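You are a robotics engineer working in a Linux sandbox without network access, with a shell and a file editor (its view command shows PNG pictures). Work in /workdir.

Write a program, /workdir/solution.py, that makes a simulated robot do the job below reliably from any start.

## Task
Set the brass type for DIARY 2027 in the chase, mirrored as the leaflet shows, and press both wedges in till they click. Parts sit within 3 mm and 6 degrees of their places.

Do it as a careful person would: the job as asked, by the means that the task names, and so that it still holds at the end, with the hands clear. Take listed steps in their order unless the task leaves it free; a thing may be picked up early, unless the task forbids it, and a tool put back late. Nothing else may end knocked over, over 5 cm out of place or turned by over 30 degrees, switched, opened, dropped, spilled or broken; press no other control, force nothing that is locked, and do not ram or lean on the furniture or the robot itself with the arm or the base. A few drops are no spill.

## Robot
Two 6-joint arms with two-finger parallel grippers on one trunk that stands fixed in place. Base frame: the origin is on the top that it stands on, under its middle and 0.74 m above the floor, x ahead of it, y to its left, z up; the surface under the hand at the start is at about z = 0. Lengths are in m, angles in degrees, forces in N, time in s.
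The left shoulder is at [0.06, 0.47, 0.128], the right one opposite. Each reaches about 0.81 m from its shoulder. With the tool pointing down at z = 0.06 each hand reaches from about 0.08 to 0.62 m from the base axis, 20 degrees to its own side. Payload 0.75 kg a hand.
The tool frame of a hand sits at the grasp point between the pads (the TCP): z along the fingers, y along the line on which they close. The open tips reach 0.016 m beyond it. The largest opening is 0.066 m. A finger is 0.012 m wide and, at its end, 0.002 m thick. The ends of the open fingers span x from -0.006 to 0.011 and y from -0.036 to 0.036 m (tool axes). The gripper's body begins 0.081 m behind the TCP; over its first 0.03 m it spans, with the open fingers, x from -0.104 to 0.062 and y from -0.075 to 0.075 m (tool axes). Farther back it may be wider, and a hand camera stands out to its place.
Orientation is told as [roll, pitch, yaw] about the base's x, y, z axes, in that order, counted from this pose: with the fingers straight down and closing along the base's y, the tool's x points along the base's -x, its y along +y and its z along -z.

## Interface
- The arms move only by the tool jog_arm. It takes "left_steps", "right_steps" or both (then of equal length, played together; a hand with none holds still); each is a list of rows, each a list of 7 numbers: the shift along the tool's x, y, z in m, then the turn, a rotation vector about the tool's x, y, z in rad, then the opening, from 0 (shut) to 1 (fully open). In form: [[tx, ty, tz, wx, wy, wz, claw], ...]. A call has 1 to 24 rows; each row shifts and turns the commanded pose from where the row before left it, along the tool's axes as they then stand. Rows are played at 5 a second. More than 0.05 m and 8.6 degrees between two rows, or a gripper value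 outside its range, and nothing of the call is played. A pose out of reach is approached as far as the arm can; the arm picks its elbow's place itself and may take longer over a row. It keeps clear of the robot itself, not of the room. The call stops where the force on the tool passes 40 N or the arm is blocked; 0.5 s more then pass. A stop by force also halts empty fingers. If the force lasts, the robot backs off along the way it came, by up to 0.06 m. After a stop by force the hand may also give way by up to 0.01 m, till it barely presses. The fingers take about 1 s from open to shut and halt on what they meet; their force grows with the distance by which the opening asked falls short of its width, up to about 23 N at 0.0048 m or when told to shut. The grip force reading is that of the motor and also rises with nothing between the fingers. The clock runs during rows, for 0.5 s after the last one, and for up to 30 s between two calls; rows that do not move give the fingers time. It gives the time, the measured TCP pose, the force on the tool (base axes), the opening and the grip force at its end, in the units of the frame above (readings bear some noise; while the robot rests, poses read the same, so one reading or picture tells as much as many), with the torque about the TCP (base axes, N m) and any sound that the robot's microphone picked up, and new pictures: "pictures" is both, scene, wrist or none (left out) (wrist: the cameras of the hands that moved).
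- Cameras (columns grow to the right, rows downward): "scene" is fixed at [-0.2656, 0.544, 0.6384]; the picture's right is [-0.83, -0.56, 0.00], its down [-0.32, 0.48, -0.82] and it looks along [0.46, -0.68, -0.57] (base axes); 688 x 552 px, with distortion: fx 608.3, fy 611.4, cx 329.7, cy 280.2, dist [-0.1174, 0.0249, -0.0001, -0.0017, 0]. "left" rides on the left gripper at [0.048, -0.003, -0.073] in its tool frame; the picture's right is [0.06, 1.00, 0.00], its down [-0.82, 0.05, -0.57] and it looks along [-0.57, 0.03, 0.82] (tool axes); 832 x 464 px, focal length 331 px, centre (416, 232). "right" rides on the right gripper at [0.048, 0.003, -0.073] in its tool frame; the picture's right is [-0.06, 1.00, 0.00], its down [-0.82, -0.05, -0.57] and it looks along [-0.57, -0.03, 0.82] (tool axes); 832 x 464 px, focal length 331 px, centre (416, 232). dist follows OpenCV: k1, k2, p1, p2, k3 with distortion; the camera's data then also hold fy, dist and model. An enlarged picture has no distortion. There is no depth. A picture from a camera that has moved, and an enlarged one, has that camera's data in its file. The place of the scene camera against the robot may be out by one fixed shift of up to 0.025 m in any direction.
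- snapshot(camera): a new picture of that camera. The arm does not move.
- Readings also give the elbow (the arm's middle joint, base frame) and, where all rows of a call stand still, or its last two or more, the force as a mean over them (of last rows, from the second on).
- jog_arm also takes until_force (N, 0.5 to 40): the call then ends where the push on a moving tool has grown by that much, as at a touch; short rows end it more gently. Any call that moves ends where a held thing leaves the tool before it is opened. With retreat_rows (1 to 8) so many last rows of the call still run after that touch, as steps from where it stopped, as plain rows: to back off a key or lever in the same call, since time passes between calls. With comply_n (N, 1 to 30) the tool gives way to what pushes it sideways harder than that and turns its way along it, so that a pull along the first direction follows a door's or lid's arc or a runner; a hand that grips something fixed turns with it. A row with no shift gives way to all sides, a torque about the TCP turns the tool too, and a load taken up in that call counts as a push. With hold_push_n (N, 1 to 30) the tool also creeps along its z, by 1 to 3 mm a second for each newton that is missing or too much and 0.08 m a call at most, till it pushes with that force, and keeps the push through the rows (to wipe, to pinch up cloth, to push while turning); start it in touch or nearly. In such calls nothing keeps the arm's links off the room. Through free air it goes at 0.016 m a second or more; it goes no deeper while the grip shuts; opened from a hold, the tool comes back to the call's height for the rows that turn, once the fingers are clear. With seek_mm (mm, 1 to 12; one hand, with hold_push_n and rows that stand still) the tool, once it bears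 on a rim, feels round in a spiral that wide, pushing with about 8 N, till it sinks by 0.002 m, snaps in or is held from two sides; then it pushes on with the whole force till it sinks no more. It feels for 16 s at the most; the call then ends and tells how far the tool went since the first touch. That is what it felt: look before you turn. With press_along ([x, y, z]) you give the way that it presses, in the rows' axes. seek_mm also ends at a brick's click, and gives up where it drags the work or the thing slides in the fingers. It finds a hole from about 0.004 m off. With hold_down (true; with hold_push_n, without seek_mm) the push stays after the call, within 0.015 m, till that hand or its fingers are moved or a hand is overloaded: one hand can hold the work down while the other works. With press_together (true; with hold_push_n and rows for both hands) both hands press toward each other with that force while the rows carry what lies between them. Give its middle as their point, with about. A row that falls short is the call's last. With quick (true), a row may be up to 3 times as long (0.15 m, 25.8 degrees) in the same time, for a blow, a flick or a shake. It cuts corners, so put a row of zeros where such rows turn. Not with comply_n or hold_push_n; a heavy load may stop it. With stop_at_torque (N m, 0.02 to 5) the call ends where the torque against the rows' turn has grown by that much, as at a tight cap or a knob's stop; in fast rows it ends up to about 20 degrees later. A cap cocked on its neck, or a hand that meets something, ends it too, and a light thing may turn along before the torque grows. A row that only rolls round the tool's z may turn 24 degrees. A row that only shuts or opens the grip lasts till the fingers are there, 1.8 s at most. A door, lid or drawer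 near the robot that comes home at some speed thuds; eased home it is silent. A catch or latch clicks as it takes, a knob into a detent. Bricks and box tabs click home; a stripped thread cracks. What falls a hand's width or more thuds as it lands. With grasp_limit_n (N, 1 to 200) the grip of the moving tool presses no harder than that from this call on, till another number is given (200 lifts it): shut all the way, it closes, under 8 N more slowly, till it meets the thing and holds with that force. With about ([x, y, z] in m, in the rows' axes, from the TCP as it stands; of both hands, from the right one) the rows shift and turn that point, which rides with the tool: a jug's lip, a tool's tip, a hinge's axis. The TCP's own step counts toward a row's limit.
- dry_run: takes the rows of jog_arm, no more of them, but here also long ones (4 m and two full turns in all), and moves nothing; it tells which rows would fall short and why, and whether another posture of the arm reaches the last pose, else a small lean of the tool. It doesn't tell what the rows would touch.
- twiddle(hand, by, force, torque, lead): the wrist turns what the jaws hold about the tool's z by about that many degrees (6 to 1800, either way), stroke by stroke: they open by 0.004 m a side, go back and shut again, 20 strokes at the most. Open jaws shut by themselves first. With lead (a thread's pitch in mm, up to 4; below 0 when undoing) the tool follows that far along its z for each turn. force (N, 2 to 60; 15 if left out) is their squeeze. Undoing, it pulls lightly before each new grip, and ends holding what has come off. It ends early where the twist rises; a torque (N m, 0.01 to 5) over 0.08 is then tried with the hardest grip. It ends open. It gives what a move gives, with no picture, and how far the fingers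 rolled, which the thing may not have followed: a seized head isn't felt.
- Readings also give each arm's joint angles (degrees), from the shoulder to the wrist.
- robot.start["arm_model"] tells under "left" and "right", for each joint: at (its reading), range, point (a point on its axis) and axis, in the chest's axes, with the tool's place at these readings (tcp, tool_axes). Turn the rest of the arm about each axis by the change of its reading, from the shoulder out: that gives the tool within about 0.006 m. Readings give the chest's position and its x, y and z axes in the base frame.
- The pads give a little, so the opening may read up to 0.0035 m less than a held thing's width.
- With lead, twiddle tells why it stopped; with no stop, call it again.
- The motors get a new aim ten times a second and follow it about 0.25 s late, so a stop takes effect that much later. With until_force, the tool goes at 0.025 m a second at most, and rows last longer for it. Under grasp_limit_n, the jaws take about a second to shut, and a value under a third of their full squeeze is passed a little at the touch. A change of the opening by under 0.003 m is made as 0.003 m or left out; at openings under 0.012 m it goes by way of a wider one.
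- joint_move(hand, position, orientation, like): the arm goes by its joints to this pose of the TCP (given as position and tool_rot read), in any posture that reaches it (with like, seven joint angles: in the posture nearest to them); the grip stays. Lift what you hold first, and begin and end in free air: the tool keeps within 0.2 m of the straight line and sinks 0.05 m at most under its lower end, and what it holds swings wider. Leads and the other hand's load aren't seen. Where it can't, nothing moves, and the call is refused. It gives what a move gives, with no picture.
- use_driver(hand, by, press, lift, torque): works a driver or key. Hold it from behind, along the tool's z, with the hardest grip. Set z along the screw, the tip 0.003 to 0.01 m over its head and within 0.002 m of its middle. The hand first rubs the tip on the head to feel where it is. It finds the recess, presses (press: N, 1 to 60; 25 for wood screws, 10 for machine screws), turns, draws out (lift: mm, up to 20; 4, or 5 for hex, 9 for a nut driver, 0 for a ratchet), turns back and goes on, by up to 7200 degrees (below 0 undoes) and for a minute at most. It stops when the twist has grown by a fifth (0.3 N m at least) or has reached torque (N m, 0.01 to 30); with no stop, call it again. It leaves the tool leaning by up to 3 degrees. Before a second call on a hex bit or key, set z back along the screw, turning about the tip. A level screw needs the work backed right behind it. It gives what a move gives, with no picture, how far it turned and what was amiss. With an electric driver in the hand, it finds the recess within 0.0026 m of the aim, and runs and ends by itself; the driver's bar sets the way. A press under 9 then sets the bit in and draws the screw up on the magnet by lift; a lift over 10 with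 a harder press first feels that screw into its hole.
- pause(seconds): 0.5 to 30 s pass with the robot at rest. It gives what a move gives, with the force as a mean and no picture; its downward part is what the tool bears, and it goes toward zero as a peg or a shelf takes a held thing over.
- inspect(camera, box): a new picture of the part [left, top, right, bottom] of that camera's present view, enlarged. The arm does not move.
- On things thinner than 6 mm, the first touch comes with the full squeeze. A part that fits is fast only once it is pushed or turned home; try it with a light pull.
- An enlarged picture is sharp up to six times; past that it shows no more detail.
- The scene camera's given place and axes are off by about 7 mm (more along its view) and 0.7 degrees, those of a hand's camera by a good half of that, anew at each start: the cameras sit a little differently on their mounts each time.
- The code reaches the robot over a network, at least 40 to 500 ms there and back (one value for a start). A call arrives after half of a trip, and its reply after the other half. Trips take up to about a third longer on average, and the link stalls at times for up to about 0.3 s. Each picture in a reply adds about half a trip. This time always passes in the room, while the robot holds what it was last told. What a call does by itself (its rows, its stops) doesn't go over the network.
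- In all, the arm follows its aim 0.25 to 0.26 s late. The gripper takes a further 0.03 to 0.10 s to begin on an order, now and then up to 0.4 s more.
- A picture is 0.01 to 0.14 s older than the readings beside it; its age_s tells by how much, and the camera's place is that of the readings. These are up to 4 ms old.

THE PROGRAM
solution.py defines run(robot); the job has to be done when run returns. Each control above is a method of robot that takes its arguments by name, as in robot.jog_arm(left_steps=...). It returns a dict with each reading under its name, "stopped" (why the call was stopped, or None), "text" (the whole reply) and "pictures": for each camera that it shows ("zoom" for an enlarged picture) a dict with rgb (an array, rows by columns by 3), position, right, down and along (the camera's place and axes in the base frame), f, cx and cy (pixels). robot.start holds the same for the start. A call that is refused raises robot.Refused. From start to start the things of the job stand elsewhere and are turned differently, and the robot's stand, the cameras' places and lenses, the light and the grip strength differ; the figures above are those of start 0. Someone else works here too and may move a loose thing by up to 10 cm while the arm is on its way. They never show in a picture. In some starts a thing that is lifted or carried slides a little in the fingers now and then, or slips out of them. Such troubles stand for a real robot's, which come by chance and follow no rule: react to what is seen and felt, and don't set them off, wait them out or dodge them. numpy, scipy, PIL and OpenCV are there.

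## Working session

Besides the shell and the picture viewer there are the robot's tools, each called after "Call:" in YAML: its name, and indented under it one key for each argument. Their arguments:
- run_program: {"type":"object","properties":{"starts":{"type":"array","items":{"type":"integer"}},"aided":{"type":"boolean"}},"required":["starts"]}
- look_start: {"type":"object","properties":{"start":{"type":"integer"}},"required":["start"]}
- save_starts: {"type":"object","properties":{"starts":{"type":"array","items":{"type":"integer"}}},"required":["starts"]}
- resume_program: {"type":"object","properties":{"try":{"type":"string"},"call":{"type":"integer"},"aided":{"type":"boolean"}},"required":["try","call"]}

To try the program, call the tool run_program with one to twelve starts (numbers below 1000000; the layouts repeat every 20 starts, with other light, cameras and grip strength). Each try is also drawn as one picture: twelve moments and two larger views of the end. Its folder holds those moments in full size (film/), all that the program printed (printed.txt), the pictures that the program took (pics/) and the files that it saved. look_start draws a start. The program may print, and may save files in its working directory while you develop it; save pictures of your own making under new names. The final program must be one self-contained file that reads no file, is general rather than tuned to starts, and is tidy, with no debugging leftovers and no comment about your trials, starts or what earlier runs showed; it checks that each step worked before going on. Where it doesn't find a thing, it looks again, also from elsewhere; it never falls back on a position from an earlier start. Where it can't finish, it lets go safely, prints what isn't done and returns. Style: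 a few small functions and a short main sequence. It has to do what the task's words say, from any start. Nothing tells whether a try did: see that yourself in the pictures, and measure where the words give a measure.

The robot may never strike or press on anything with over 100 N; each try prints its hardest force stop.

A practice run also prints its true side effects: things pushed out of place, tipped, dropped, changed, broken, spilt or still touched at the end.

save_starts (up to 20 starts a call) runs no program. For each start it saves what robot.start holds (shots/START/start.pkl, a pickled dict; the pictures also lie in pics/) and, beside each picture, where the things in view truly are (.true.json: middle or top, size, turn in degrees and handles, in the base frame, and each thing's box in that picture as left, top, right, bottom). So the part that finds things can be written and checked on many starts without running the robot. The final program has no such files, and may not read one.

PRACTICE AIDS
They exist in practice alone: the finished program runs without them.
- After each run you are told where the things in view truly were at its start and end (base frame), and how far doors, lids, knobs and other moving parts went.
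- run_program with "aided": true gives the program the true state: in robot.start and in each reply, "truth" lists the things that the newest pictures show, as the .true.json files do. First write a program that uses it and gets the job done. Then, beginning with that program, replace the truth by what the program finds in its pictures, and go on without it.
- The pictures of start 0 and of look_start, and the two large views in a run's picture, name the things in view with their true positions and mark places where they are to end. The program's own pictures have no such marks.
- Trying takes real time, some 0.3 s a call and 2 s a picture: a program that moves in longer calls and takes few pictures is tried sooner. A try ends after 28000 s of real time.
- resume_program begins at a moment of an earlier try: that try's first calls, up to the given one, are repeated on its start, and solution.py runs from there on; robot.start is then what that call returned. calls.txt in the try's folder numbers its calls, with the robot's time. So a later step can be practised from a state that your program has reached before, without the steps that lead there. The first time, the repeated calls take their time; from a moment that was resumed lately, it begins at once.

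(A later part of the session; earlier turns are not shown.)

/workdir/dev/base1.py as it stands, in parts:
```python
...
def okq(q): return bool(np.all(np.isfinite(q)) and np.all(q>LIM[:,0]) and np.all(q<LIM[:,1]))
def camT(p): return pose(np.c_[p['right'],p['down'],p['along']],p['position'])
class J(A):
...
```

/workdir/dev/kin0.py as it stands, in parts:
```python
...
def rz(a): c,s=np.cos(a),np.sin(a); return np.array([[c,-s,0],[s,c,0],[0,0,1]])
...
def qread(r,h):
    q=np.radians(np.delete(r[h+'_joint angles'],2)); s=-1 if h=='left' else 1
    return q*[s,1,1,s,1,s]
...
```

Call:
run_program:
  starts: [3]
  aided: true

```text
start 3: the program ran to its end; ended at 405 s after 176 calls; force stops 0; side effects: none; picture: runs/005_start3/film.png
truly, at the start (base frame, m): type chase middle [0.236, 0.064, 0.01], turned -75.0 degrees; type letter d middle [0.409, 0.027, 0.012], turned 176.0 degrees; type letter i middle [0.097, 0.08, 0.012], turned -121.0 degrees; type letter a middle [0.297, 0.226, 0.02], turned -172.0 degrees; type letter y middle [0.371, 0.238, 0.02], turned -2.0 degrees; type figure two middle [0.449, -0.051, 0.012], turned 98.0 degrees; type figure nought middle [0.192, -0.073, 0.012], turned 58.0 degrees; type figure two middle [0.348, -0.361, 0.012], turned -32.0 degrees; type figure seven middle [0.332, -0.282, 0.02], turned -104.0 degrees; blank quad middle [0.446, -0.137, 0.01], turned -84.0 degrees; locking wedge middle [0.452, 0.302, 0.007], turned 10.0 degrees; locking wedge middle [0.367, 0.119, 0.007], turned -57.0 degrees; type figure six middle [0.287, -0.116, 0.02], turned -90.0 degrees; figure galley middle [0.325, -0.18, 0.007], turned -90.0 degrees; type letter e middle [0.35, 0.274, 0.02], turned -90.0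 degrees; letter galley middle [0.323, 0.302, 0.007], turned -91.0 degrees
truly, at the end (base frame, m): type chase middle [0.236, 0.064, 0.01], turned -75.0 degrees; type letter d middle [0.409, 0.027, 0.012], turned 176.0 degrees; type letter i middle [0.097, 0.08, 0.012], turned -121.0 degrees; type letter a middle [0.297, 0.226, 0.02], turned -172.0 degrees; type letter r middle [0.073, 0.346, 0.012], turned -179.0 degrees; type letter y middle [0.371, 0.238, 0.02], turned -2.0 degrees; type figure two middle [0.449, -0.051, 0.012], turned 98.0 degrees; type figure nought middle [0.192, -0.073, 0.012], turned 58.0 degrees; type figure two middle [0.348, -0.361, 0.012], turned -32.0 degrees; type figure seven middle [0.332, -0.282, 0.02], turned -104.0 degrees; blank quad middle [0.446, -0.137, 0.01], turned -84.0 degrees; locking wedge middle [0.452, 0.302, 0.007], turned 10.0 degrees; locking wedge middle [0.367, 0.119, 0.007], turned -57.0 degrees; type letter p middle [0.287, 0.384, 0.02], turned -89.0 degrees; letter galley middle [0.323, 0.302, 0.007], turned -91.0 degrees; type letter e middle [0.35, 0.274, 0.02], turned -90.0 degrees
-0.74]
open [  4.2 -16.5 112.7   0.   83.7   4.2] [-0.64  0.06  0.28  0.9  -0.14 -0.74]
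open [  4.2 -16.5 112.7   0.   83.7   4.2] [-0.64  0.06  0.28  1.   -0.14 -0.74]
view [ 53.   36.8  47.8  28.8  93.  116.5] [-0.01 -0.59  0.52 -0.34 -0.16 -0.32]
view [47.9 17.7 84.7 39.4 70.  69.6] [ 0.03  1.6  -0.52 -0.03  0.31  0.09]
view [  65.5   19.    78.2    9.9   65.1 -152.6] [ 0.17  0.07  0.18 -0.53  0.29  0.35]
view [64.6 40.2 42.7 11.9 93.5 91.8] [ 0.27 -0.36  0.39 -0.13 -0.25 -0.53]
view [69.7 29.3 51.   4.3 91.7 39.9] [ 0.06  1.93 -0.71 -0.34  0.4   0.48]
view [ 74.8  38.8  38.8  -3.7  96.1 136.3] [ 0.05 -0.59  0.81 -0.16 -0.34 -0.19]
view [  73.5   25.6   55.6   -3.9   85.7 -145.8] [ 0.36  1.5   0.13 -0.55 -0.17  0.4 ]
view [ 62.8  37.9  57.6  15.7  80.6 113.3] [ 0.23 -0.37 -0.18 -0.4   0.08 -0.23]
view [ 62.6  16.1 104.   33.   33.2 145.1] [ 0.24  1.35 -0.2  -0.41 -0.2  -0.06]
view [  74.5   27.5   57.9   -5.2   83.  -137.1] [ 0.23 -0.37  0.78 -0.59 -0.41  0.46]
view [ 72.5  21.1  83.6  -0.6  55.4 -84.7] [ 0.19  1.66 -0.12 -0.48 -0.11 -0.24]
view [ 57.7  18.   85.1  26.   60.6 143.4] [ 0.2   1.4   0.07 -0.19 -0.34 -0.84]
view [ 74.9  34.6  52.1  -4.9  85.9 152. ] [ 0.11 -0.62  1.08 -0.38 -0.8   0.12]
view [ 61.8  30.5  56.2  16.2  84.9 109.1] [ 0.25  1.56  0.19 -0.31 -0.43 -0.02]
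view [66.9 26.3 79.6  9.  56.9 69.6] [-0.05  1.7  -0.32 -0.11  0.09  0.33]
view [67.3 31.4 58.9  7.6 81.  62.6] [ 0.06 -0.54  0.83 -0.31 -0.49  0.29]
view [ 66.6  24.7  60.2   8.6  81.9 133.1] [ 0.33  1.38  0.49 -0.54 -0.56 -0.28]
view [ 62.1  22.6  80.3  18.5  62.  150.5] [ 0.26  1.38  0.14 -0.31 -0.39 -0.32]
view [ 66.   14.6  78.2   9.6  67.1 146.9] [-0.1   1.19  1.06 -0.12 -0.81 -0.01]
view [  76.8   42.1   30.3   -9.1  102.8 -113.9] [ 0.04 -0.08  0.15 -0.48 -0.03  0.08]
view [ 66.2  40.3  30.7  10.1 103.2  99.2] [ 0.35  1.27  0.34 -0.65 -0.13 -0.4 ]
view [ 70.2  43.7  30.3   2.9 103.7  13.2] [ 0.05 -0.27  0.19 -0.44 -0.32  0.14]
view [ 56.5  25.6  85.8  33.9  57.1 103.9] [ 0.32  1.6  -0.34 -0.54  0.08 -0.33]
view [ 51.8  29.6  64.1  31.7  81.8 111.6] [ 0.14 -0.59  0.82 -0.13 -0.52 -0.55]
view [69.  37.8 40.7  5.1 96.9 38.7] [ 0.01 -0.35  0.7  -0.13 -0.34  0.36]
view [72.9 36.3 43.9 -0.5 93.3 98.3] [ 0.15  1.21  0.52 -0.61 -0.39 -0.15]
view [  77.2   39.3   54.7  -10.1   83.2 -168. ] [ 0.11 -0.45  0.66 -0.44 -0.75  0.81]
view [68.9 30.  58.9  5.3 81.5 81.7] [ 0.53  1.42  0.58 -0.64 -0.51  0.  ]
park [  4.2 -16.5 112.7   0.   83.7   4.2] [-0.64  0.56  0.48  1.   -0.54 -0.84]
```

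```bash
cd /workdir; head -30 runs/005_start3/printed.txt; python3 -c "
import pickle,numpy as np,cv2
L=pickle.load(open('runs/005_start3/log.pkl','rb'))
P=[l for l in L if 'pic' in l and l['h']=='left']
print([(l['tag'],l['r']['left_grip_width']) for l in P[:9]])
ims=[l['pic']['rgb'] for l in P[:9]]+[P[9]['pic']['rgb']]
W=np.vstack([np.hstack(ims[i:i+2]) for i in range(0,10,2)])
cv2.imwrite('pics/a.png',cv2.resize(W,None,fx=.7,fy=.7,interpolation=cv2.INTER_AREA)[...,::-1])
ims=[l['pic']['rgb'] for l in P[10:22]]
W=np.vstack([np.hstack(ims[i:i+3]) for i in range(0,12,3)])
cv2.imwrite('pics/b.png',cv2.resize(W,None,fx=.6,fy=.6,interpolation=cv2.INTER_AREA)[...,::-1])
"
```

```text
park [ -4.2 -16.5 112.7   0.   83.7  -4.2] [ 0.34  1.06 -0.42 -0.7   0.36  0.14]
park [  4.2 -16.5 112.7   0.   83.7   4.2] [-0.44  0.86 -0.22  0.7   0.16 -0.44]
open [ -4.2 -16.5 112.7   0.   83.7  -4.2] [ 0.34  0.96 -0.12 -0.8   0.36  0.14]
open [ -4.2 -16.5 112.7   0.   83.7  -4.2] [ 0.44  0.86 -0.12 -0.8   0.36  0.14]
open [ -4.2 -16.5 112.7   0.   83.7  -4.2] [ 0.44  0.86 -0.12 -0.8   0.26  0.14]
open [ -4.2 -16.5 112.7   0.   83.7  -4.2] [ 0.44  0.76 -0.02 -0.8   0.26  0.14]
open [ -4.2 -16.5 112.7   0.   83.7  -4.2] [ 0.44  0.76 -0.02 -0.8   0.16  0.14]
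open [ -4.2 -16.5 112.7   0.   83.7  -4.2] [ 0.34  0.66  0.08 -0.7   0.16  0.14]
view [-50.8  22.   72.  -18.1  93.5  32.7] [ 0.14 -0.64  0.45  0.4  -0.12 -0.1 ]
view [-69.4  -8.6 108.2   5.   59.7 141.9] [-0.12  1.19 -0.45  0.54  0.22 -0.77]
view [-61.5  13.5  75.4  -7.5  89.7 -76.7] [-0.37 -0.43  0.29  0.51 -0.07 -0.01]
view [-50.1   1.7 100.3 -22.1  69.1 -98.8] [-0.13  1.38 -0.35  0.09 -0.02  0.09]
view [ -63.9    1.9  112.1   -4.3   48.7 -142.4] [ 0.08  0.81 -0.56  0.26  0.16  0.06]
view [-64.4  10.7  91.   -2.9  72.6 156. ] [-0.11 -0.59  0.63  0.39 -0.49 -0.51]
view [-7.940e+01 -1.000e-01  1.210e+02  2.880e+01  4.090e+01  1.394e+02] [ 0.14  1.5  -0.58  0.61  0.24 -0.47]
view [-67.7  13.3  86.7   1.6  76.9  40.5] [-0.44 -0.57  0.67  0.73 -0.27 -0.32]
view [ -58.    33.7   60.   -11.4  100.2 -120.1] [-0.11 -0.05 -0.13  0.29  0.2   0.1 ]
view [ -44.6   12.5   95.8  -30.2   73.6 -116.2] [-0.15  1.9  -0.89  0.28  0.31 -0.34]
view [-41.3  14.4 105.6 -40.9  65.6 -99. ] [-0.27 -0.21 -0.41  0.33 -0.32 -0.43]
view [-60.9  44.4  43.   -7.8 112.6 -74.7] [ 0.08  0.01 -0.26  0.22  0.14 -0.4 ]
view [-69.6  41.7  50.4   4.4 105.9   7.5] [ 0.07  2.41 -1.02  0.19  0.36 -0.42]
view [-62.1  12.   78.8  -6.9  86.4 -83.8] [-0.24  1.65 -0.41  0.28  0.12  0.06]
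view [-38.3   5.   99.3 -34.8  76.3 -76.8] [-0.19  1.41 -0.51  0.38 -0.03 -0.23]
view [-42.2   2.9 107.2 -34.3  65.8 -66.4] [ 0.12  1.26 -0.51  0.11  0.16 -0.48]
view [-56.3  13.6  87.9 -13.5  76.6 158.7] [ 0.11 -0.61  0.52  0.39 -0.15 -0.66]
view [ -59.6   22.6   81.7   -8.9   80.8 -112.4] [ 0.25 -0.5  -0.06  0.16  0.39  0.36]
view [-72.1  10.9  79.3   6.6  88.2  18.9] [-0.01  1.49  0.16  0.35  0.25 -0.25]
view [-65.   17.9  76.1  -2.8  87.  -93. ] [-0.24 -0.68  0.34  0.52  0.45  0.27]
view [ -53.9   -2.1  129.6  -40.5   29.3 -119.2] [-0.09  0.69 -0.57  0.97  0.49 -0.58]
view [-38.3   0.  114.  -41.3  62.6 -61.7] [-0.04 -0.93  0.49  0.16  0.1  -0.02]
[('fingers', 0.0), ('fingers3', 0.0), ('fingers', 0.013), ('fingers', 0.025), ('fingers3', 0.025), ('fingers', 0.033), ('fingers', 0.049), ('fingers', 0.066), ('fingers3', 0.066)]
```

View /workdir/pics/a.png

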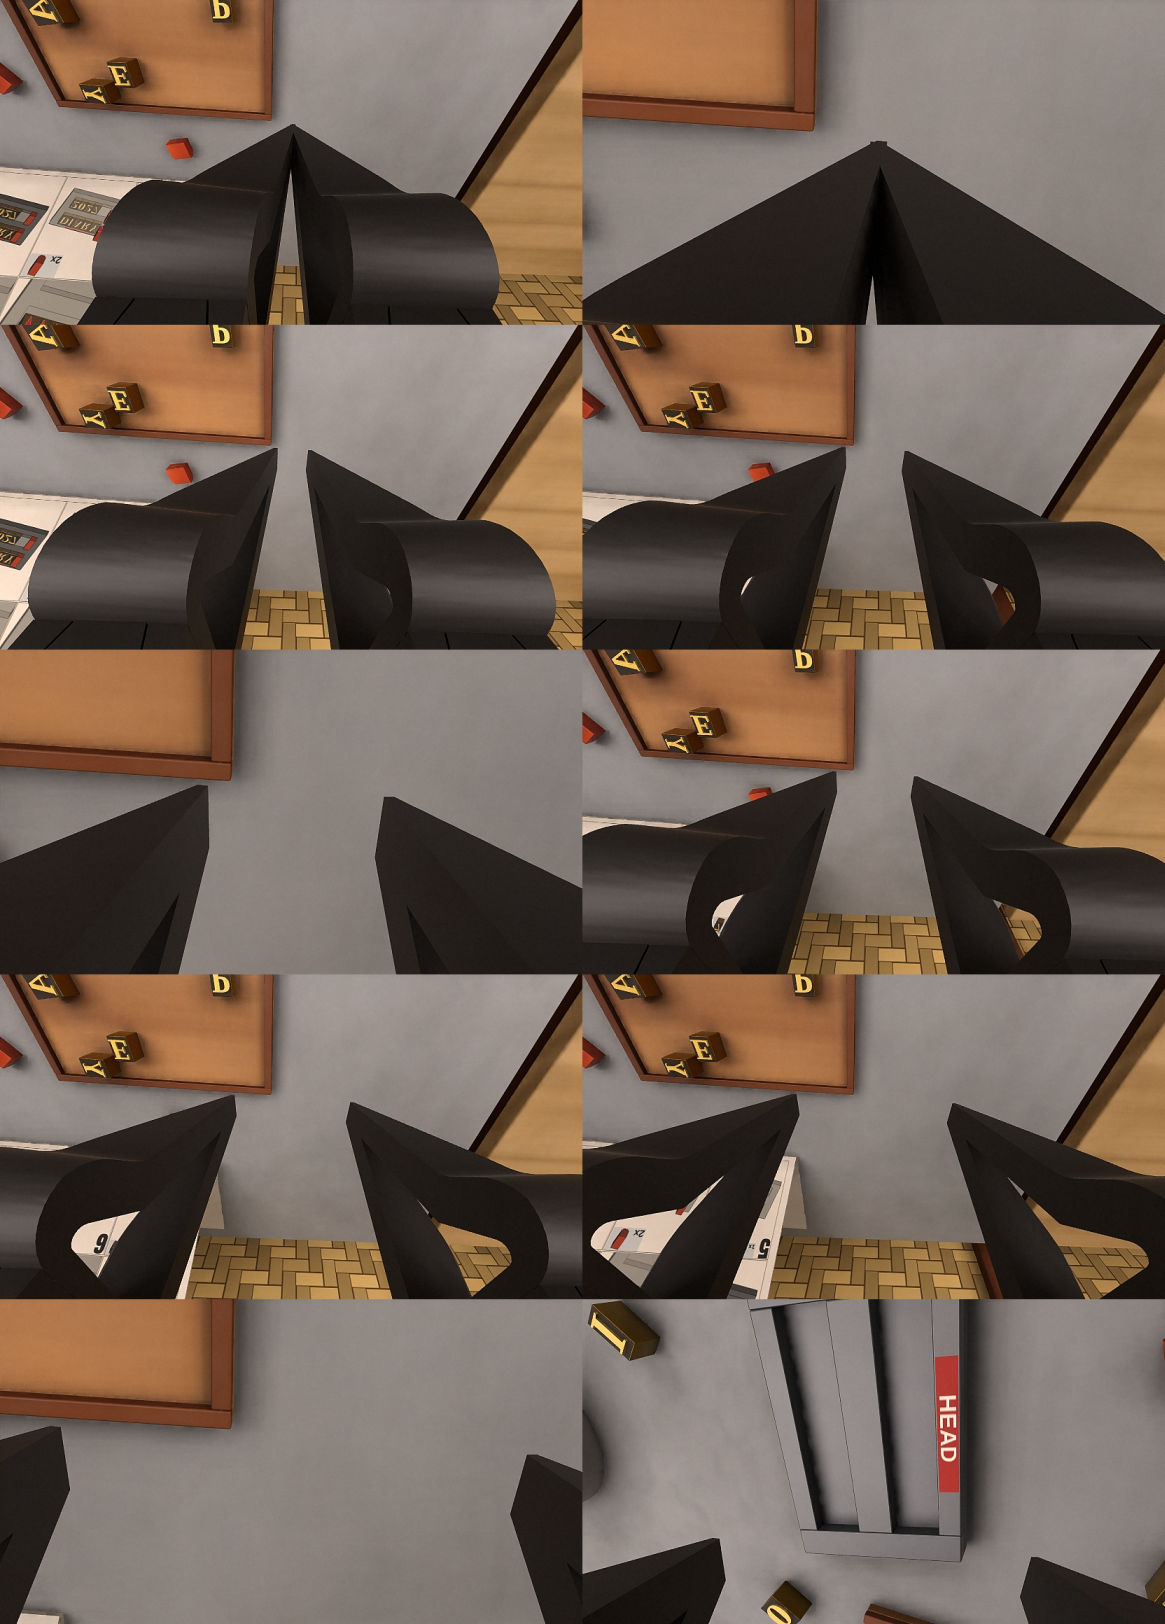

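View /workdir/pics/b.png

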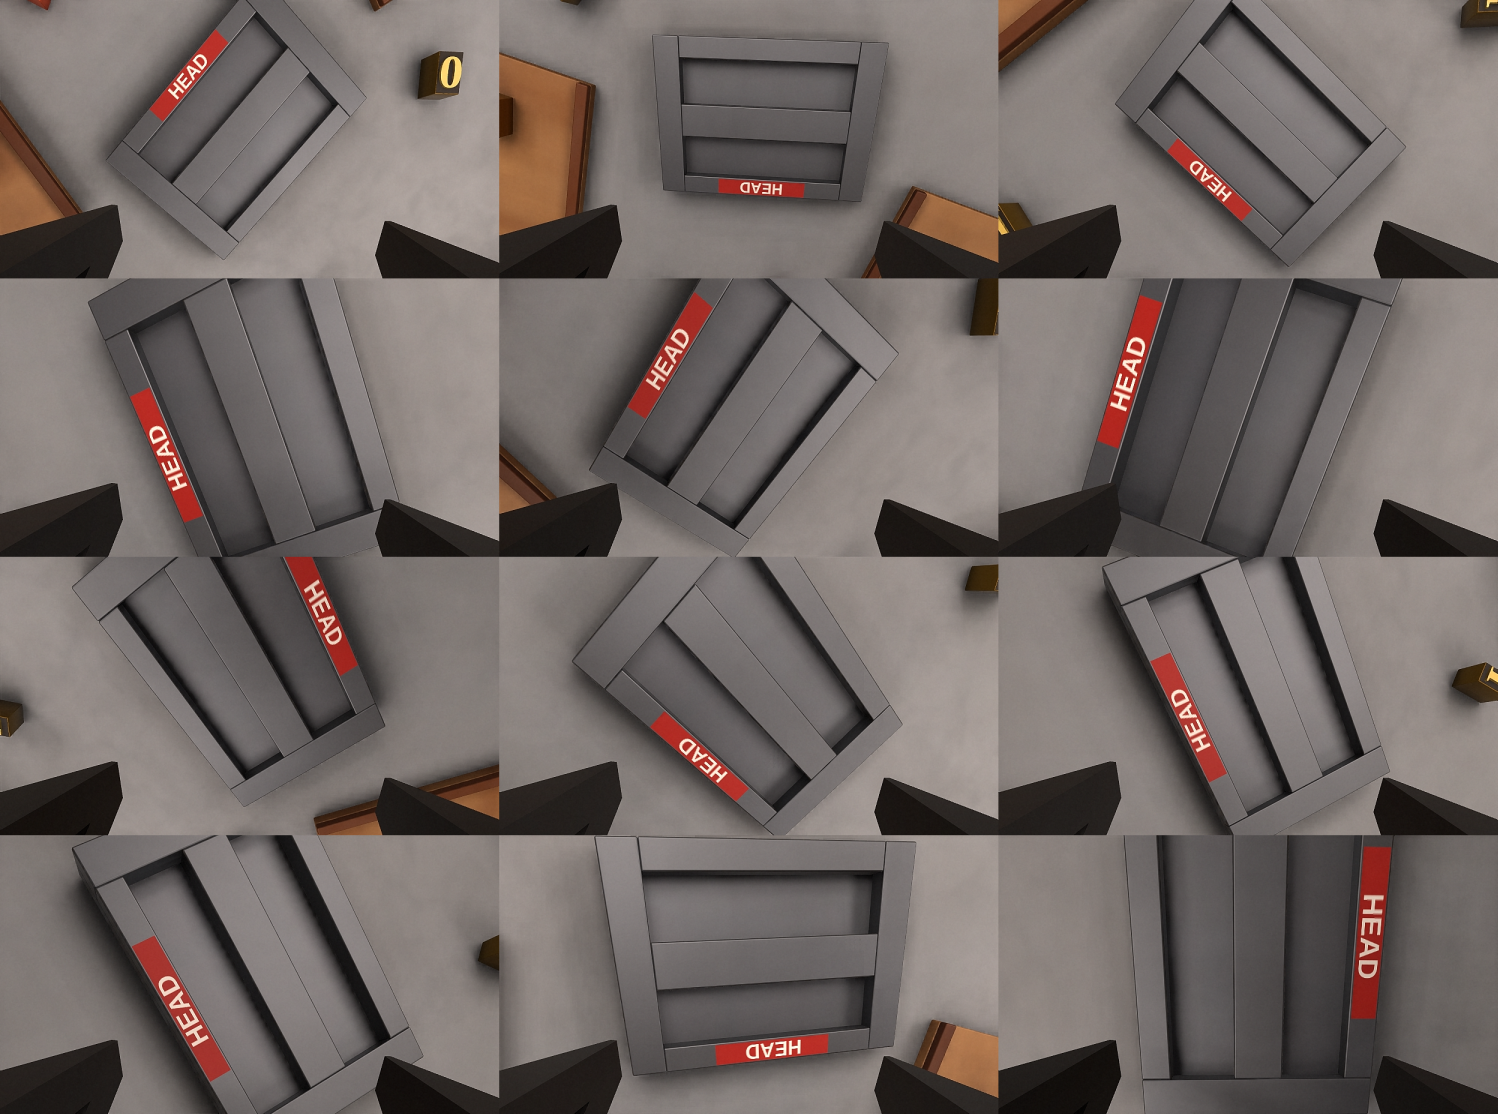

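```bash
cd /workdir; cat > dev/an2.py <<'E'
import pickle,numpy as np,cv2
L=pickle.load(open('runs/005_start3/log.pkl','rb'))
P=[l for l in L if 'pic' in l and l['h']=='left']
im=P[20]['pic']['rgb']
cv2.imwrite('pics/a.png',cv2.resize(im[:,120:740],None,fx=2.5,fy=2.5,interpolation=cv2.INTER_CUBIC)[...,::-1])
E
python3 dev/an2.py
```

```text
(no output)
```

View /workdir/pics/a.png

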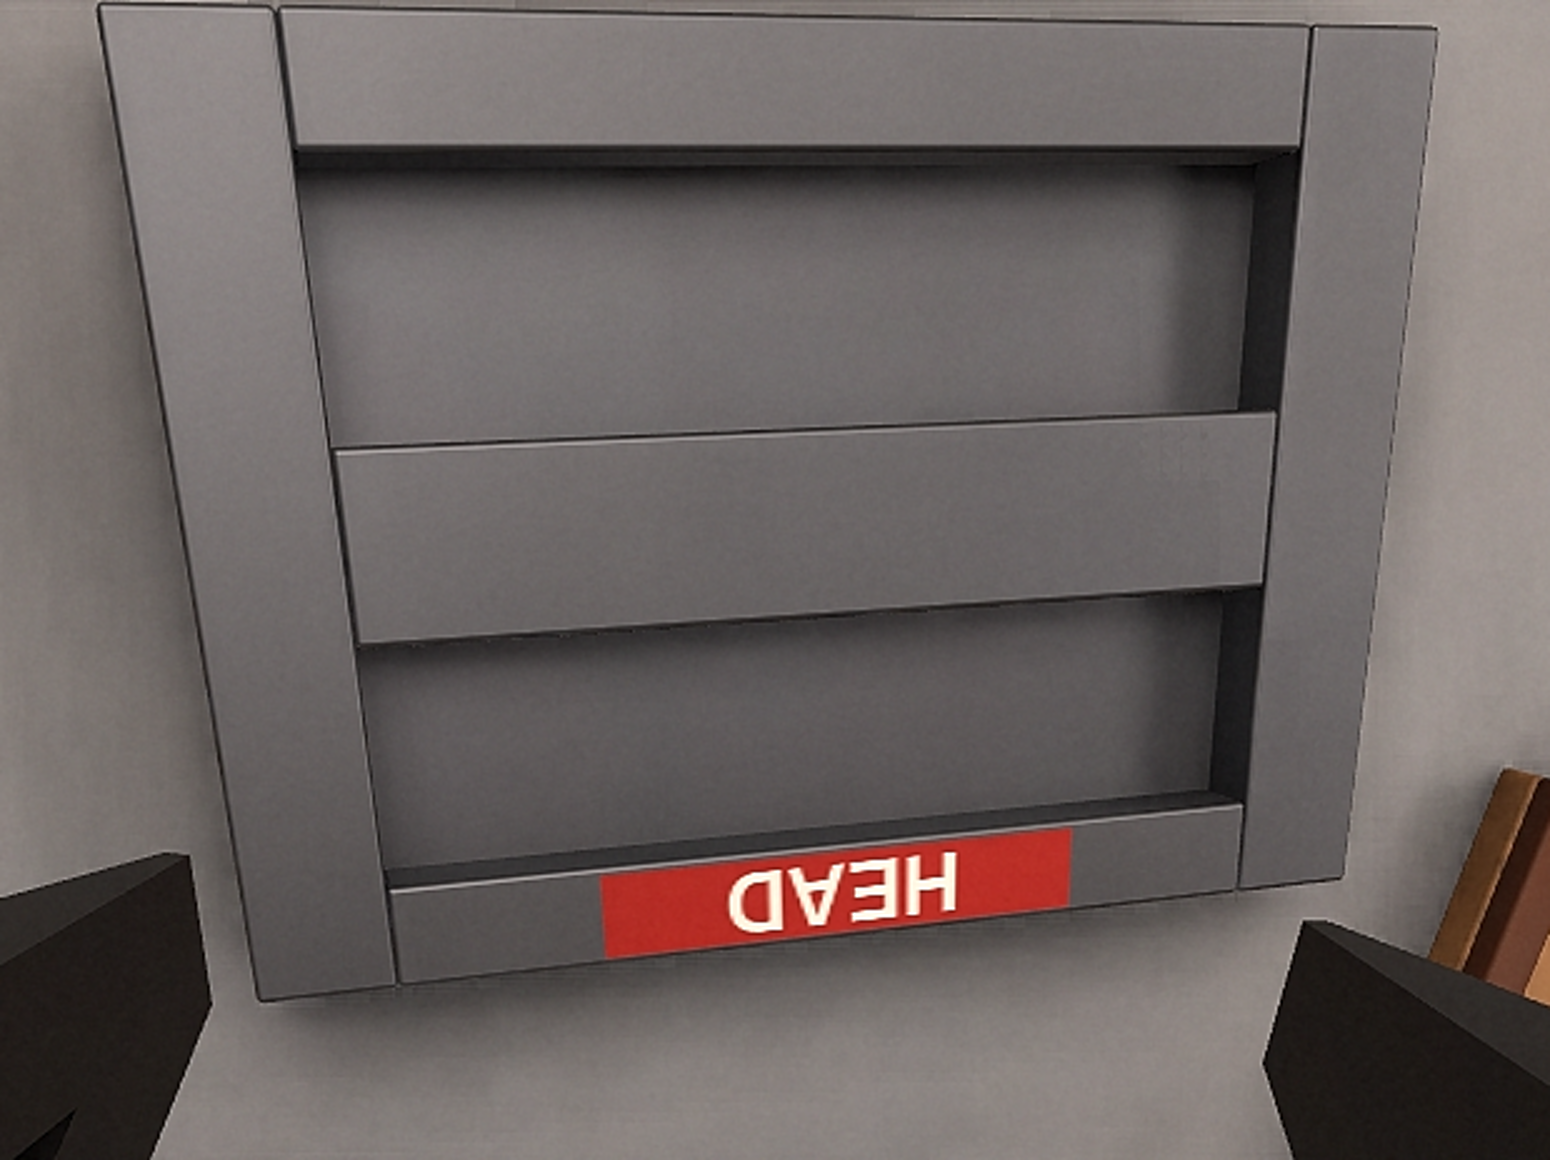

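```bash
cd /workdir; cat >> dev/an2.py <<'E'
src=np.float32([(97,3),(1439,26),(1343,878),(256,1002)])
W=np.float32([(70.5,-48),(-70.5,-48),(-70.5,48),(70.5,48)])
H=cv2.getPerspectiveTransform(src,W)
pts=np.float32([(276,7),(1312,25),(295,149),(1301,150),(333,448),(1277,410),(357,645),(1263,586),(386,886),(1243,803),(396,986),(1238,889),(600,877),(1071,828),(606,960),(1070,906)])
print(np.round(cv2.perspectiveTransform(pts[None],H)[0],2))
E
python3 dev/an2.py
```

```text
[[ 54.59 -47.93]
 [-54.69 -47.89]
 [ 54.45 -36.44]
 [-54.67 -36.17]
 [ 54.32  -9.87]
 [-54.48  -9.74]
 [ 54.33   9.65]
 [-54.65   9.96]
 [ 54.39  36.11]
 [-54.48  36.51]
 [ 54.65  48.  ]
 [-54.84  47.87]
 [ 29.73  37.59]
 [-30.46  37.48]
 [ 29.7   47.74]
 [-30.82  47.58]]
```

```bash
cd /workdir; cat > dev/vis0.py <<'E'
import numpy as np, cv2
from scipy.spatial.transform import Rotation as Rot
def pose(R=np.eye(3),p=(0,0,0)):
    T=np.eye(4); T[:3,:3]=R; T[:3,3]=p; return T
def inv(T): return pose(T[:3,:3].T,-T[:3,:3].T@T[:3,3])
def ap(T,P): return np.asarray(P)@T[:3,:3].T+T[:3,3]
def rv(w): return cv2.Rodrigues(np.asarray(w,float))[0]
def logr(R): return Rot.from_matrix(R[:3,:3]).as_rotvec()
class View:
    def __init__(s,p):
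        s.rgb=p['rgb']; s.f=p['f']; s.c=np.array([p['cx'],p['cy']])-.5
        u,_,vt=np.linalg.svd(np.c_[p['right'],p['down'],p['along']])
        s.T=pose(u@vt,p['position'])
        s.im=np.log(cv2.GaussianBlur(s.rgb.astype(np.float32),(0,0),.6)+20)
        s.free=np.ones(s.rgb.shape[:2],np.uint8)
    def px(s,P): return P[...,:2]/P[...,2:]*s.f+s.c
    def ray(s,uv): uv=np.asarray(uv,float); return np.concatenate([(uv-s.c)/s.f,np.ones(uv.shape[:-1]+(1,))],-1)
    def onplane(s,uv,T,z):
        d=s.ray(uv)@T[:3,:3].T; return T[:3,3]+d*((z-T[2,3])/d[...,2:])
def grab(im,uv,mode=cv2.INTER_LINEAR):
    m=uv.reshape(len(uv),-1,2).astype(np.float32)
    return cv2.remap(im,m,None,mode).reshape(uv.shape[:-1]+im.shape[2:])
def cut(segs,step):
    P,D,I=[],[],[]
    for i,(a,b) in enumerate(segs):
        a,b=np.array(a),np.array(b); n=max(1,int(round(np.linalg.norm(b-a)/step)))
        for k in range(n): P.append(a+(b-a)*(k+.5)/n); D.append((b-a)/n); I.append(i)
    return np.array(P),np.array(D),np.array(I)
def measure(v,T,P,D,sig):
    Pc=ap(T,P); uv=v.px(Pc); t=v.px(ap(T,P+D/2))-v.px(ap(T,P-D/2))
    n=t[:,::-1]*[1,-1]/np.linalg.norm(t,axis=1,keepdims=True)
    sp=max(sig*v.f/Pc[:,2].mean(),1.2); h=max(.5,sp/10); s=np.arange(-int(2.2*sp/h)-3,int(2.2*sp/h)+4)*h
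    G=uv[:,None,None]+s[None,:,None,None]*n[:,None,None]+np.linspace(-.4,.4,5)[None,None,:,None]*t[:,None,None]
    prof=grab(v.im,G).mean(2); ok=grab(v.free,G,cv2.INTER_NEAREST).min(2)
    g=np.gradient(prof,axis=1); E=(g**2).sum(2)
    E=np.sqrt(cv2.GaussianBlur(E,(0,1),max(.3,.00015*v.f/Pc[:,2].mean()/h),sigmaY=.01))/h
    E=E*cv2.erode(ok,np.ones((1,7),np.uint8))
    peak=np.zeros_like(E,bool); peak[:,1:-1]=(E[:,1:-1]>=E[:,:-2])&(E[:,1:-1]>E[:,2:])&(E[:,:-2]>0)&(E[:,2:]>0)
    Q=E**2/(E**2+.04**2)*peak*np.exp(-.5*(s/sp)**2)
    k=np.clip(Q.argmax(1),1,len(s)-2); i=np.arange(len(P))
    a,b,c=E[i,k-1],E[i,k],E[i,k+1]
    off=s[k]+h*np.clip(.5*(a-c)/np.minimum(a-2*b+c,-1e-9),-1,1)
    return Pc,n,off,Q[i,k],ok[:,len(s)//2]>0
def jac(v,T,Pc,n):
    g=np.c_[n,-(n*Pc[:,:2]).sum(1)/Pc[:,2]]*v.f/Pc[:,2:]
    return np.c_[g,np.cross(Pc-T[:3,3],g)]
def fit(v,T,P,D,sigs,prior=(.02,.1)):
    T0=T; Wp=np.diag(1/np.repeat(prior,3)**2)
    for sig in sigs:
        Pc,n,off,q,seen=measure(v,T,P,D,sig)
        J=jac(v,T,Pc,n); sp=max(sig*v.f/Pc[:,2].mean(),1.2)
        e=np.r_[T0[:3,3]-T[:3,3],logr(T0[:3,:3]@T[:3,:3].T)]; x=np.zeros(6)
        for _ in range(4):
            w=q/(1+((off-J@x)/(sp*.4))**2)/(sp)**2
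            x=np.linalg.solve(J.T@(J*w[:,None])+Wp,J.T@(w*off)+Wp@e)
        T=pose(rv(x[3:])@T[:3,:3],T[:3,3]+x[:3])
    return T,q[seen].mean() if seen.any() else 0
def draw(v,T,P,D,im=None,col=(0,255,0),k=2):
    if im is None: im=cv2.resize(v.rgb,None,fx=k,fy=k,interpolation=cv2.INTER_CUBIC)
    a=(v.px(ap(T,P-D*.3))+.5)*k-.5; b=(v.px(ap(T,P+D*.3))+.5)*k-.5
    for p,q in zip(a,b): cv2.line(im,tuple(np.int32(p*16).tolist()),tuple(np.int32(q*16).tolist()),col,1,cv2.LINE_AA,4)
    return im
def chase_segs():
    S=[]
    for s in (1,-1):
        S+=[((-70.5,48*s,20),(70.5,48*s,20)),((70.5*s,-48,20),(70.5*s,48,20)),((54.5*s,-48,20),(54.5*s,48,20)),((-54.5,10*s,20),(54.5,10*s,20)),((-54.5,36*s,20),(54.5,36*s,20))]
    S+=[((-30,37,20),(30,37,20)),((-30,47,20),(30,47,20)),((30,37,20),(30,47,20)),((-30,37,20),(-30,47,20))]
    return np.array(S)/1e3
E
cat > dev/an3.py <<'E'
import sys; sys.path.insert(0,'dev')
import pickle
from vis0 import *; from kin0 import *
L=pickle.load(open('runs/005_start3/log.pkl','rb'))
P,D,I=cut(chase_segs(),.005)
C=pose(rz(np.radians(-75)),[.236,.064,0])
out=[]; ims=[]; R=[]
for l in L:
    if l['tag']!='chase': continue
    v=View(l['pic']); v.free[335:]=0
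    r=v.rgb.astype(int); red=((r[...,0]>2.5*r[...,1])&(r[...,0]>2.5*r[...,2])&(r[...,0]>100)&(r[...,1]<1.35*r[...,2])).astype(np.uint8)
    red=cv2.morphologyEx(red,cv2.MORPH_CLOSE,np.ones((9,9),np.uint8))
    cs=cv2.findContours(red,cv2.RETR_EXTERNAL,cv2.CHAIN_APPROX_NONE)[0]
    if not cs: continue
    c=max(cs,key=cv2.contourArea)[:,0]
    W=v.onplane(c,v.T,.02); (x,y),(w,h),a=cv2.minAreaRect(np.float32(W[:,:2]*1e3))
    if max(w,h)<50: print('cut'); continue
    a=np.radians(a+(90 if h>w else 0)); 
    if np.cos(a+np.radians(75))<0: a+=np.pi
    T=inv(v.T)@pose(rz(a),[x/1e3,y/1e3,0])@pose(p=[0,-.042,0])
    T,q=fit(v,T,P,D,[.004]*4+[.002]*4+[.001]*3+[.0005]*3+[.0003]*2)
    Tc=C@inv(T)
    print(l['h'],round(q,2),np.round((Tc[:3,3]-v.T[:3,3])*1e3,1),np.round(np.degrees(logr(Tc[:3,:3]@v.T[:3,:3].T)),2),l['r'][l['h']+'_joint angles'])
    out.append(dict(h=l['h'],T=T,cam=v.T,r=l['r'],cmd=l['cmd'],q=q)); ims.append(draw(v,T,P,D))
    Pc,n,off,qq,seen=measure(v,T,P,D,.0004)
    u=np.cross(D/np.linalg.norm(D,axis=1)[:,None],[0,0,1]); u=np.abs(u); du=((v.px(ap(T,P+u*.001))-v.px(Pc))*n).sum(1)
    R.append([np.median((off/du)[(I==i)&(qq>.2)]) if ((I==i)&(qq>.2)).sum()>1 else np.nan for i in range(I.max()+1)])
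print(np.round(np.nanmedian(R,0),2)); print(np.round(np.nanstd(R,0),2))
pickle.dump(out,open('dev/chasefits.pkl','wb'))
cv2.imwrite('pics/a.png',np.vstack([ims[5],ims[11]])[...,::-1])
E
python3 dev/an3.py
```

```text
left 0.61 [-18.   12.6   4.9] [-4.3  -5.   -0.24] [50.7, 21.4, 0.0, 72.5, 17.7, 93.4, -32.6]
left 0.72 [-1.5 -0.3  5.3] [-2.55 -1.14 -1.96] [69.5, -7.4, 0.0, 107.7, -5.5, 59.9, -141.1]
left 0.79 [ 0.9 11.3  2.2] [-4.75  0.63 -1.89] [61.9, 13.1, 0.0, 75.7, 7.0, 89.6, 76.7]
left 0.79 [-3.2 -6.1  5.7] [-1.17 -1.39 -0.95] [50.2, 3.1, 0.0, 99.9, 22.0, 69.1, 98.7]
left 0.63 [-0.8 -5.8  9.4] [-1.71  0.16 -1.63] [63.8, 2.7, 0.0, 111.5, 4.0, 48.9, 142.3]
left 0.71 [-1.5 -3.3  4.5] [-2.43 -1.12 -1.63] [64.5, 10.1, 0.0, 91.6, 2.5, 72.1, -155.5]
left 0.63 [-8.  -7.1  6.9] [-1.15 -0.91 -2.31] [79.3, 1.4, 0.0, 120.4, -29.4, 41.1, -138.9]
left 0.71 [-0.2 -7.3  4.5] [ 0.26 -0.47 -1.88] [68.1, 12.7, 0.0, 87.4, -2.3, 76.6, -40.2]
left 0.72 [-2.7 -3.2  4.7] [-3.08 -0.06 -1.14] [58.1, 33.6, 0.0, 59.9, 11.1, 100.4, 120.0]
left 0.63 [-4.4  1.8  3.9] [-3.27 -2.16  0.01] [44.7, 14.4, 0.0, 94.9, 29.9, 73.9, 116.5]
left 0.58 [-4.6  0.7  2.9] [-2.71 -2.27  0.33] [41.6, 14.2, 0.0, 105.2, 40.6, 65.3, 99.4]
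left 0.65 [-9.   0.8  6. ] [-3.51 -0.86 -1.34] [60.8, 44.4, 0.0, 42.7, 7.6, 112.7, 75.1]
left 0.57 [0.9 0.6 2.5] [-1.83  1.94 -1.96] [69.5, 44.1, 0.0, 49.4, -4.6, 106.3, -7.1]
left 0.78 [-10.2   0.1   3. ] [-2.67 -1.53 -1.61] [62.3, 13.7, 0.0, 78.4, 6.6, 86.5, 83.7]
left 0.76 [-4.9 -3.4  3.6] [-1.36 -2.03 -0.6 ] [38.5, 6.4, 0.0, 98.8, 34.4, 76.3, 77.0]
left 0.69 [-5.2 -2.6  2.8] [-1.45 -2.04 -0.68] [42.1, 4.2, 0.0, 106.7, 34.2, 66.0, 66.9]
left 0.72 [ 1.  -3.2  3.5] [-2.45 -1.19 -1.54] [56.2, 13.0, 0.0, 88.4, 13.1, 76.4, -158.0]
left 0.62 [-9.9 -4.4  3.9] [-2.36 -2.06 -1.48] [59.4, 22.1, 0.0, 81.6, 8.7, 81.2, 112.0]
left 0.76 [ 2.3 -2.   3.4] [-1.11  0.73 -1.76] [72.1, 12.4, 0.0, 79.5, -7.0, 88.4, -18.6]
left 0.76 [-10.2  -1.1   3.2] [-2.55 -1.31 -1.69] [65.2, 17.2, 0.0, 76.4, 2.3, 87.4, 92.7]
left 0.56 [ 8.1 -3.9  2.9] [-1.85  1.52 -0.67] [54.0, -1.4, 0.0, 129.0, 39.5, 29.8, 119.8]
left 0.72 [-5.2 -2.4  2.3] [-1.16 -2.19 -0.48] [38.3, -0.9, 0.0, 114.5, 41.1, 62.7, 61.7]
left 0.74 [ 5.9 -2.4  9.7] [-2.83  1.95 -2.19] [69.2, 12.2, 0.0, 85.3, -3.6, 78.6, 157.7]
left 0.66 [-9.1 -8.4  4.5] [-1.38 -1.52 -1.97] [69.2, 15.8, 0.0, 89.8, -4.8, 72.7, 152.2]
left 0.8 [-6.6 -3.7  5. ] [-1.85 -1.63 -1.39] [59.7, -5.5, 0.0, 103.4, 10.2, 65.6, 106.8]
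left 0.78 [ 2.3 -3.9  5.6] [-2.57  0.41 -1.64] [64.2, 19.4, 0.0, 74.5, 2.7, 87.9, 168.4]
left 0.65 [10.1 -6.4 -6. ] [-2.1   2.55 -1.12] [50.0, 10.3, 0.0, 103.0, 25.9, 63.3, 147.6]
left 0.6 [ 8.2 -3.7  7.7] [-2.82  3.33 -2.06] [73.1, 9.7, 0.0, 102.4, -11.1, 60.7, -160.4]
right 0.74 [ 2.7 -3.1 -4.8] [1.22 0.55 2.74] [53.0, 36.2, 0.0, 48.3, 28.5, 92.8, 116.2]
right 0.83 [ 4.  -2.6 -2.1] [ 1.38 -0.45  1.95] [47.9, 19.3, 0.0, 84.2, 39.4, 70.3, 69.7]
right 0.74 [ 0.1 -0.8 -4.6] [-0.15  0.65  2.61] [65.7, 19.1, 0.0, 78.4, 9.4, 65.4, -152.3]
right 0.66 [ 2.3  2.  -2.4] [-1.01  0.2   2.81] [64.9, 39.8, 0.0, 43.1, 11.8, 93.2, 91.3]
right 0.78 [ 4.3 -1.3 -3.3] [0.05 0.49 3.09] [69.8, 31.2, 0.0, 50.3, 4.0, 92.1, 40.4]
right 0.67 [-6.8 -7.7 -5.8] [-0.   -1.3   3.17] [74.9, 38.2, 0.0, 39.6, -3.9, 95.8, 136.1]
right 0.7 [-0.6  5.3 -6.4] [-2.07  0.95  2.81] [73.9, 27.1, 0.0, 55.7, -4.5, 85.5, -145.4]
right 0.59 [ 8.  -4.  -3.3] [0.28 2.13 2.73] [63.0, 37.5, 0.0, 57.4, 15.3, 80.7, 113.1]
cut
right 0.67 [-0.6 -3.7 -7.7] [-0.12  0.84  3.13] [74.7, 27.1, 0.0, 58.7, -5.8, 82.6, -136.6]
right 0.69 [-0.2  0.2 -5.4] [-0.19  0.38  2.26] [72.7, 22.8, 0.0, 83.5, -1.1, 55.3, -84.9]
right 0.68 [ 2.  -0.3 -3.6] [-0.11  0.33  2.29] [57.9, 19.4, 0.0, 85.2, 25.8, 60.3, 142.6]
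right 0.67 [ -5.5 -10.7  -4.7] [ 0.68 -1.05  2.9 ] [75.0, 34.0, 0.0, 53.2, -5.3, 85.1, 152.1]
right 0.71 [ 5.  -0.2 -1.9] [-0.35  0.93  2.77] [62.0, 32.1, 0.0, 56.4, 15.9, 84.5, 109.1]
right 0.65 [ 4.  -4.1 -5.5] [ 0.37 -0.57  2.41] [66.8, 28.0, 0.0, 79.3, 8.9, 57.0, 69.9]
right 0.72 [ 2.2 -1.3 -3.9] [-0.18 -0.26  2.77] [67.4, 30.9, 0.0, 59.7, 7.3, 80.5, 62.9]
right 0.65 [ 7.2  1.7 -1.9] [-1.07  1.69  2.75] [66.9, 26.1, 0.0, 60.7, 8.1, 81.3, 132.8]
cut
right 0.7 [ 6.5  1.7 -2. ] [-1.22  1.4   2.43] [65.9, 15.8, 0.0, 79.3, 9.5, 66.3, 146.9]
right 0.71 [-1.9  3.9 -6.4] [-1.57  0.95  3.08] [76.8, 42.0, 0.0, 30.4, -9.6, 102.8, -113.8]
right 0.78 [17.2 -4.7 -3.9] [0.55 3.52 3.19] [66.5, 41.6, 0.0, 31.0, 9.5, 103.1, 98.8]
right 0.76 [ 4.3  6.5 -2.4] [-1.3   0.78  3.05] [70.2, 43.4, 0.0, 30.5, 2.5, 103.4, 13.3]
right 0.62 [ 2.2 -3.6 -4.5] [ 0.82 -0.09  1.95] [56.8, 27.2, 0.0, 85.5, 33.4, 57.2, 103.6]
right 0.77 [ 1.4 -4.7 -5.4] [1.69 0.16 2.37] [51.9, 29.0, 0.0, 64.9, 31.6, 81.3, 111.1]
right 0.77 [ 3.2  2.5 -3.1] [-0.62  0.32  2.99] [69.0, 37.5, 0.0, 41.4, 5.0, 96.6, 39.1]
right 0.74 [ 2.  -3.4 -4.8] [-0.57  0.27  2.98] [73.1, 37.5, 0.0, 44.4, -1.1, 92.9, 98.2]
cut
right 0.71 [ 2.2 -2.  -4. ] [-0.39 -0.08  2.76] [69.4, 31.4, 0.0, 59.5, 4.7, 81.0, 81.7]
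[-0.09 -0.05  0.05 -0.13  0.14  0.02  0.03 -0.12  0.04 -0.39 -0.07  0.02
 -0.16 -0.01]
[0.26 0.13 0.12 0.33 0.26 0.1  0.16 0.17 0.21 0.36 0.11 0.32 0.27 0.21]
```

```bash
cd /workdir; cat >> dev/an3.py <<'E'
cv2.imwrite('pics/a.png',np.vstack([ims[2][:,300:1400],ims[0][:,300:1400]])[...,::-1])
E
python3 dev/an3.py >/dev/null
```

```text
(no output)
```

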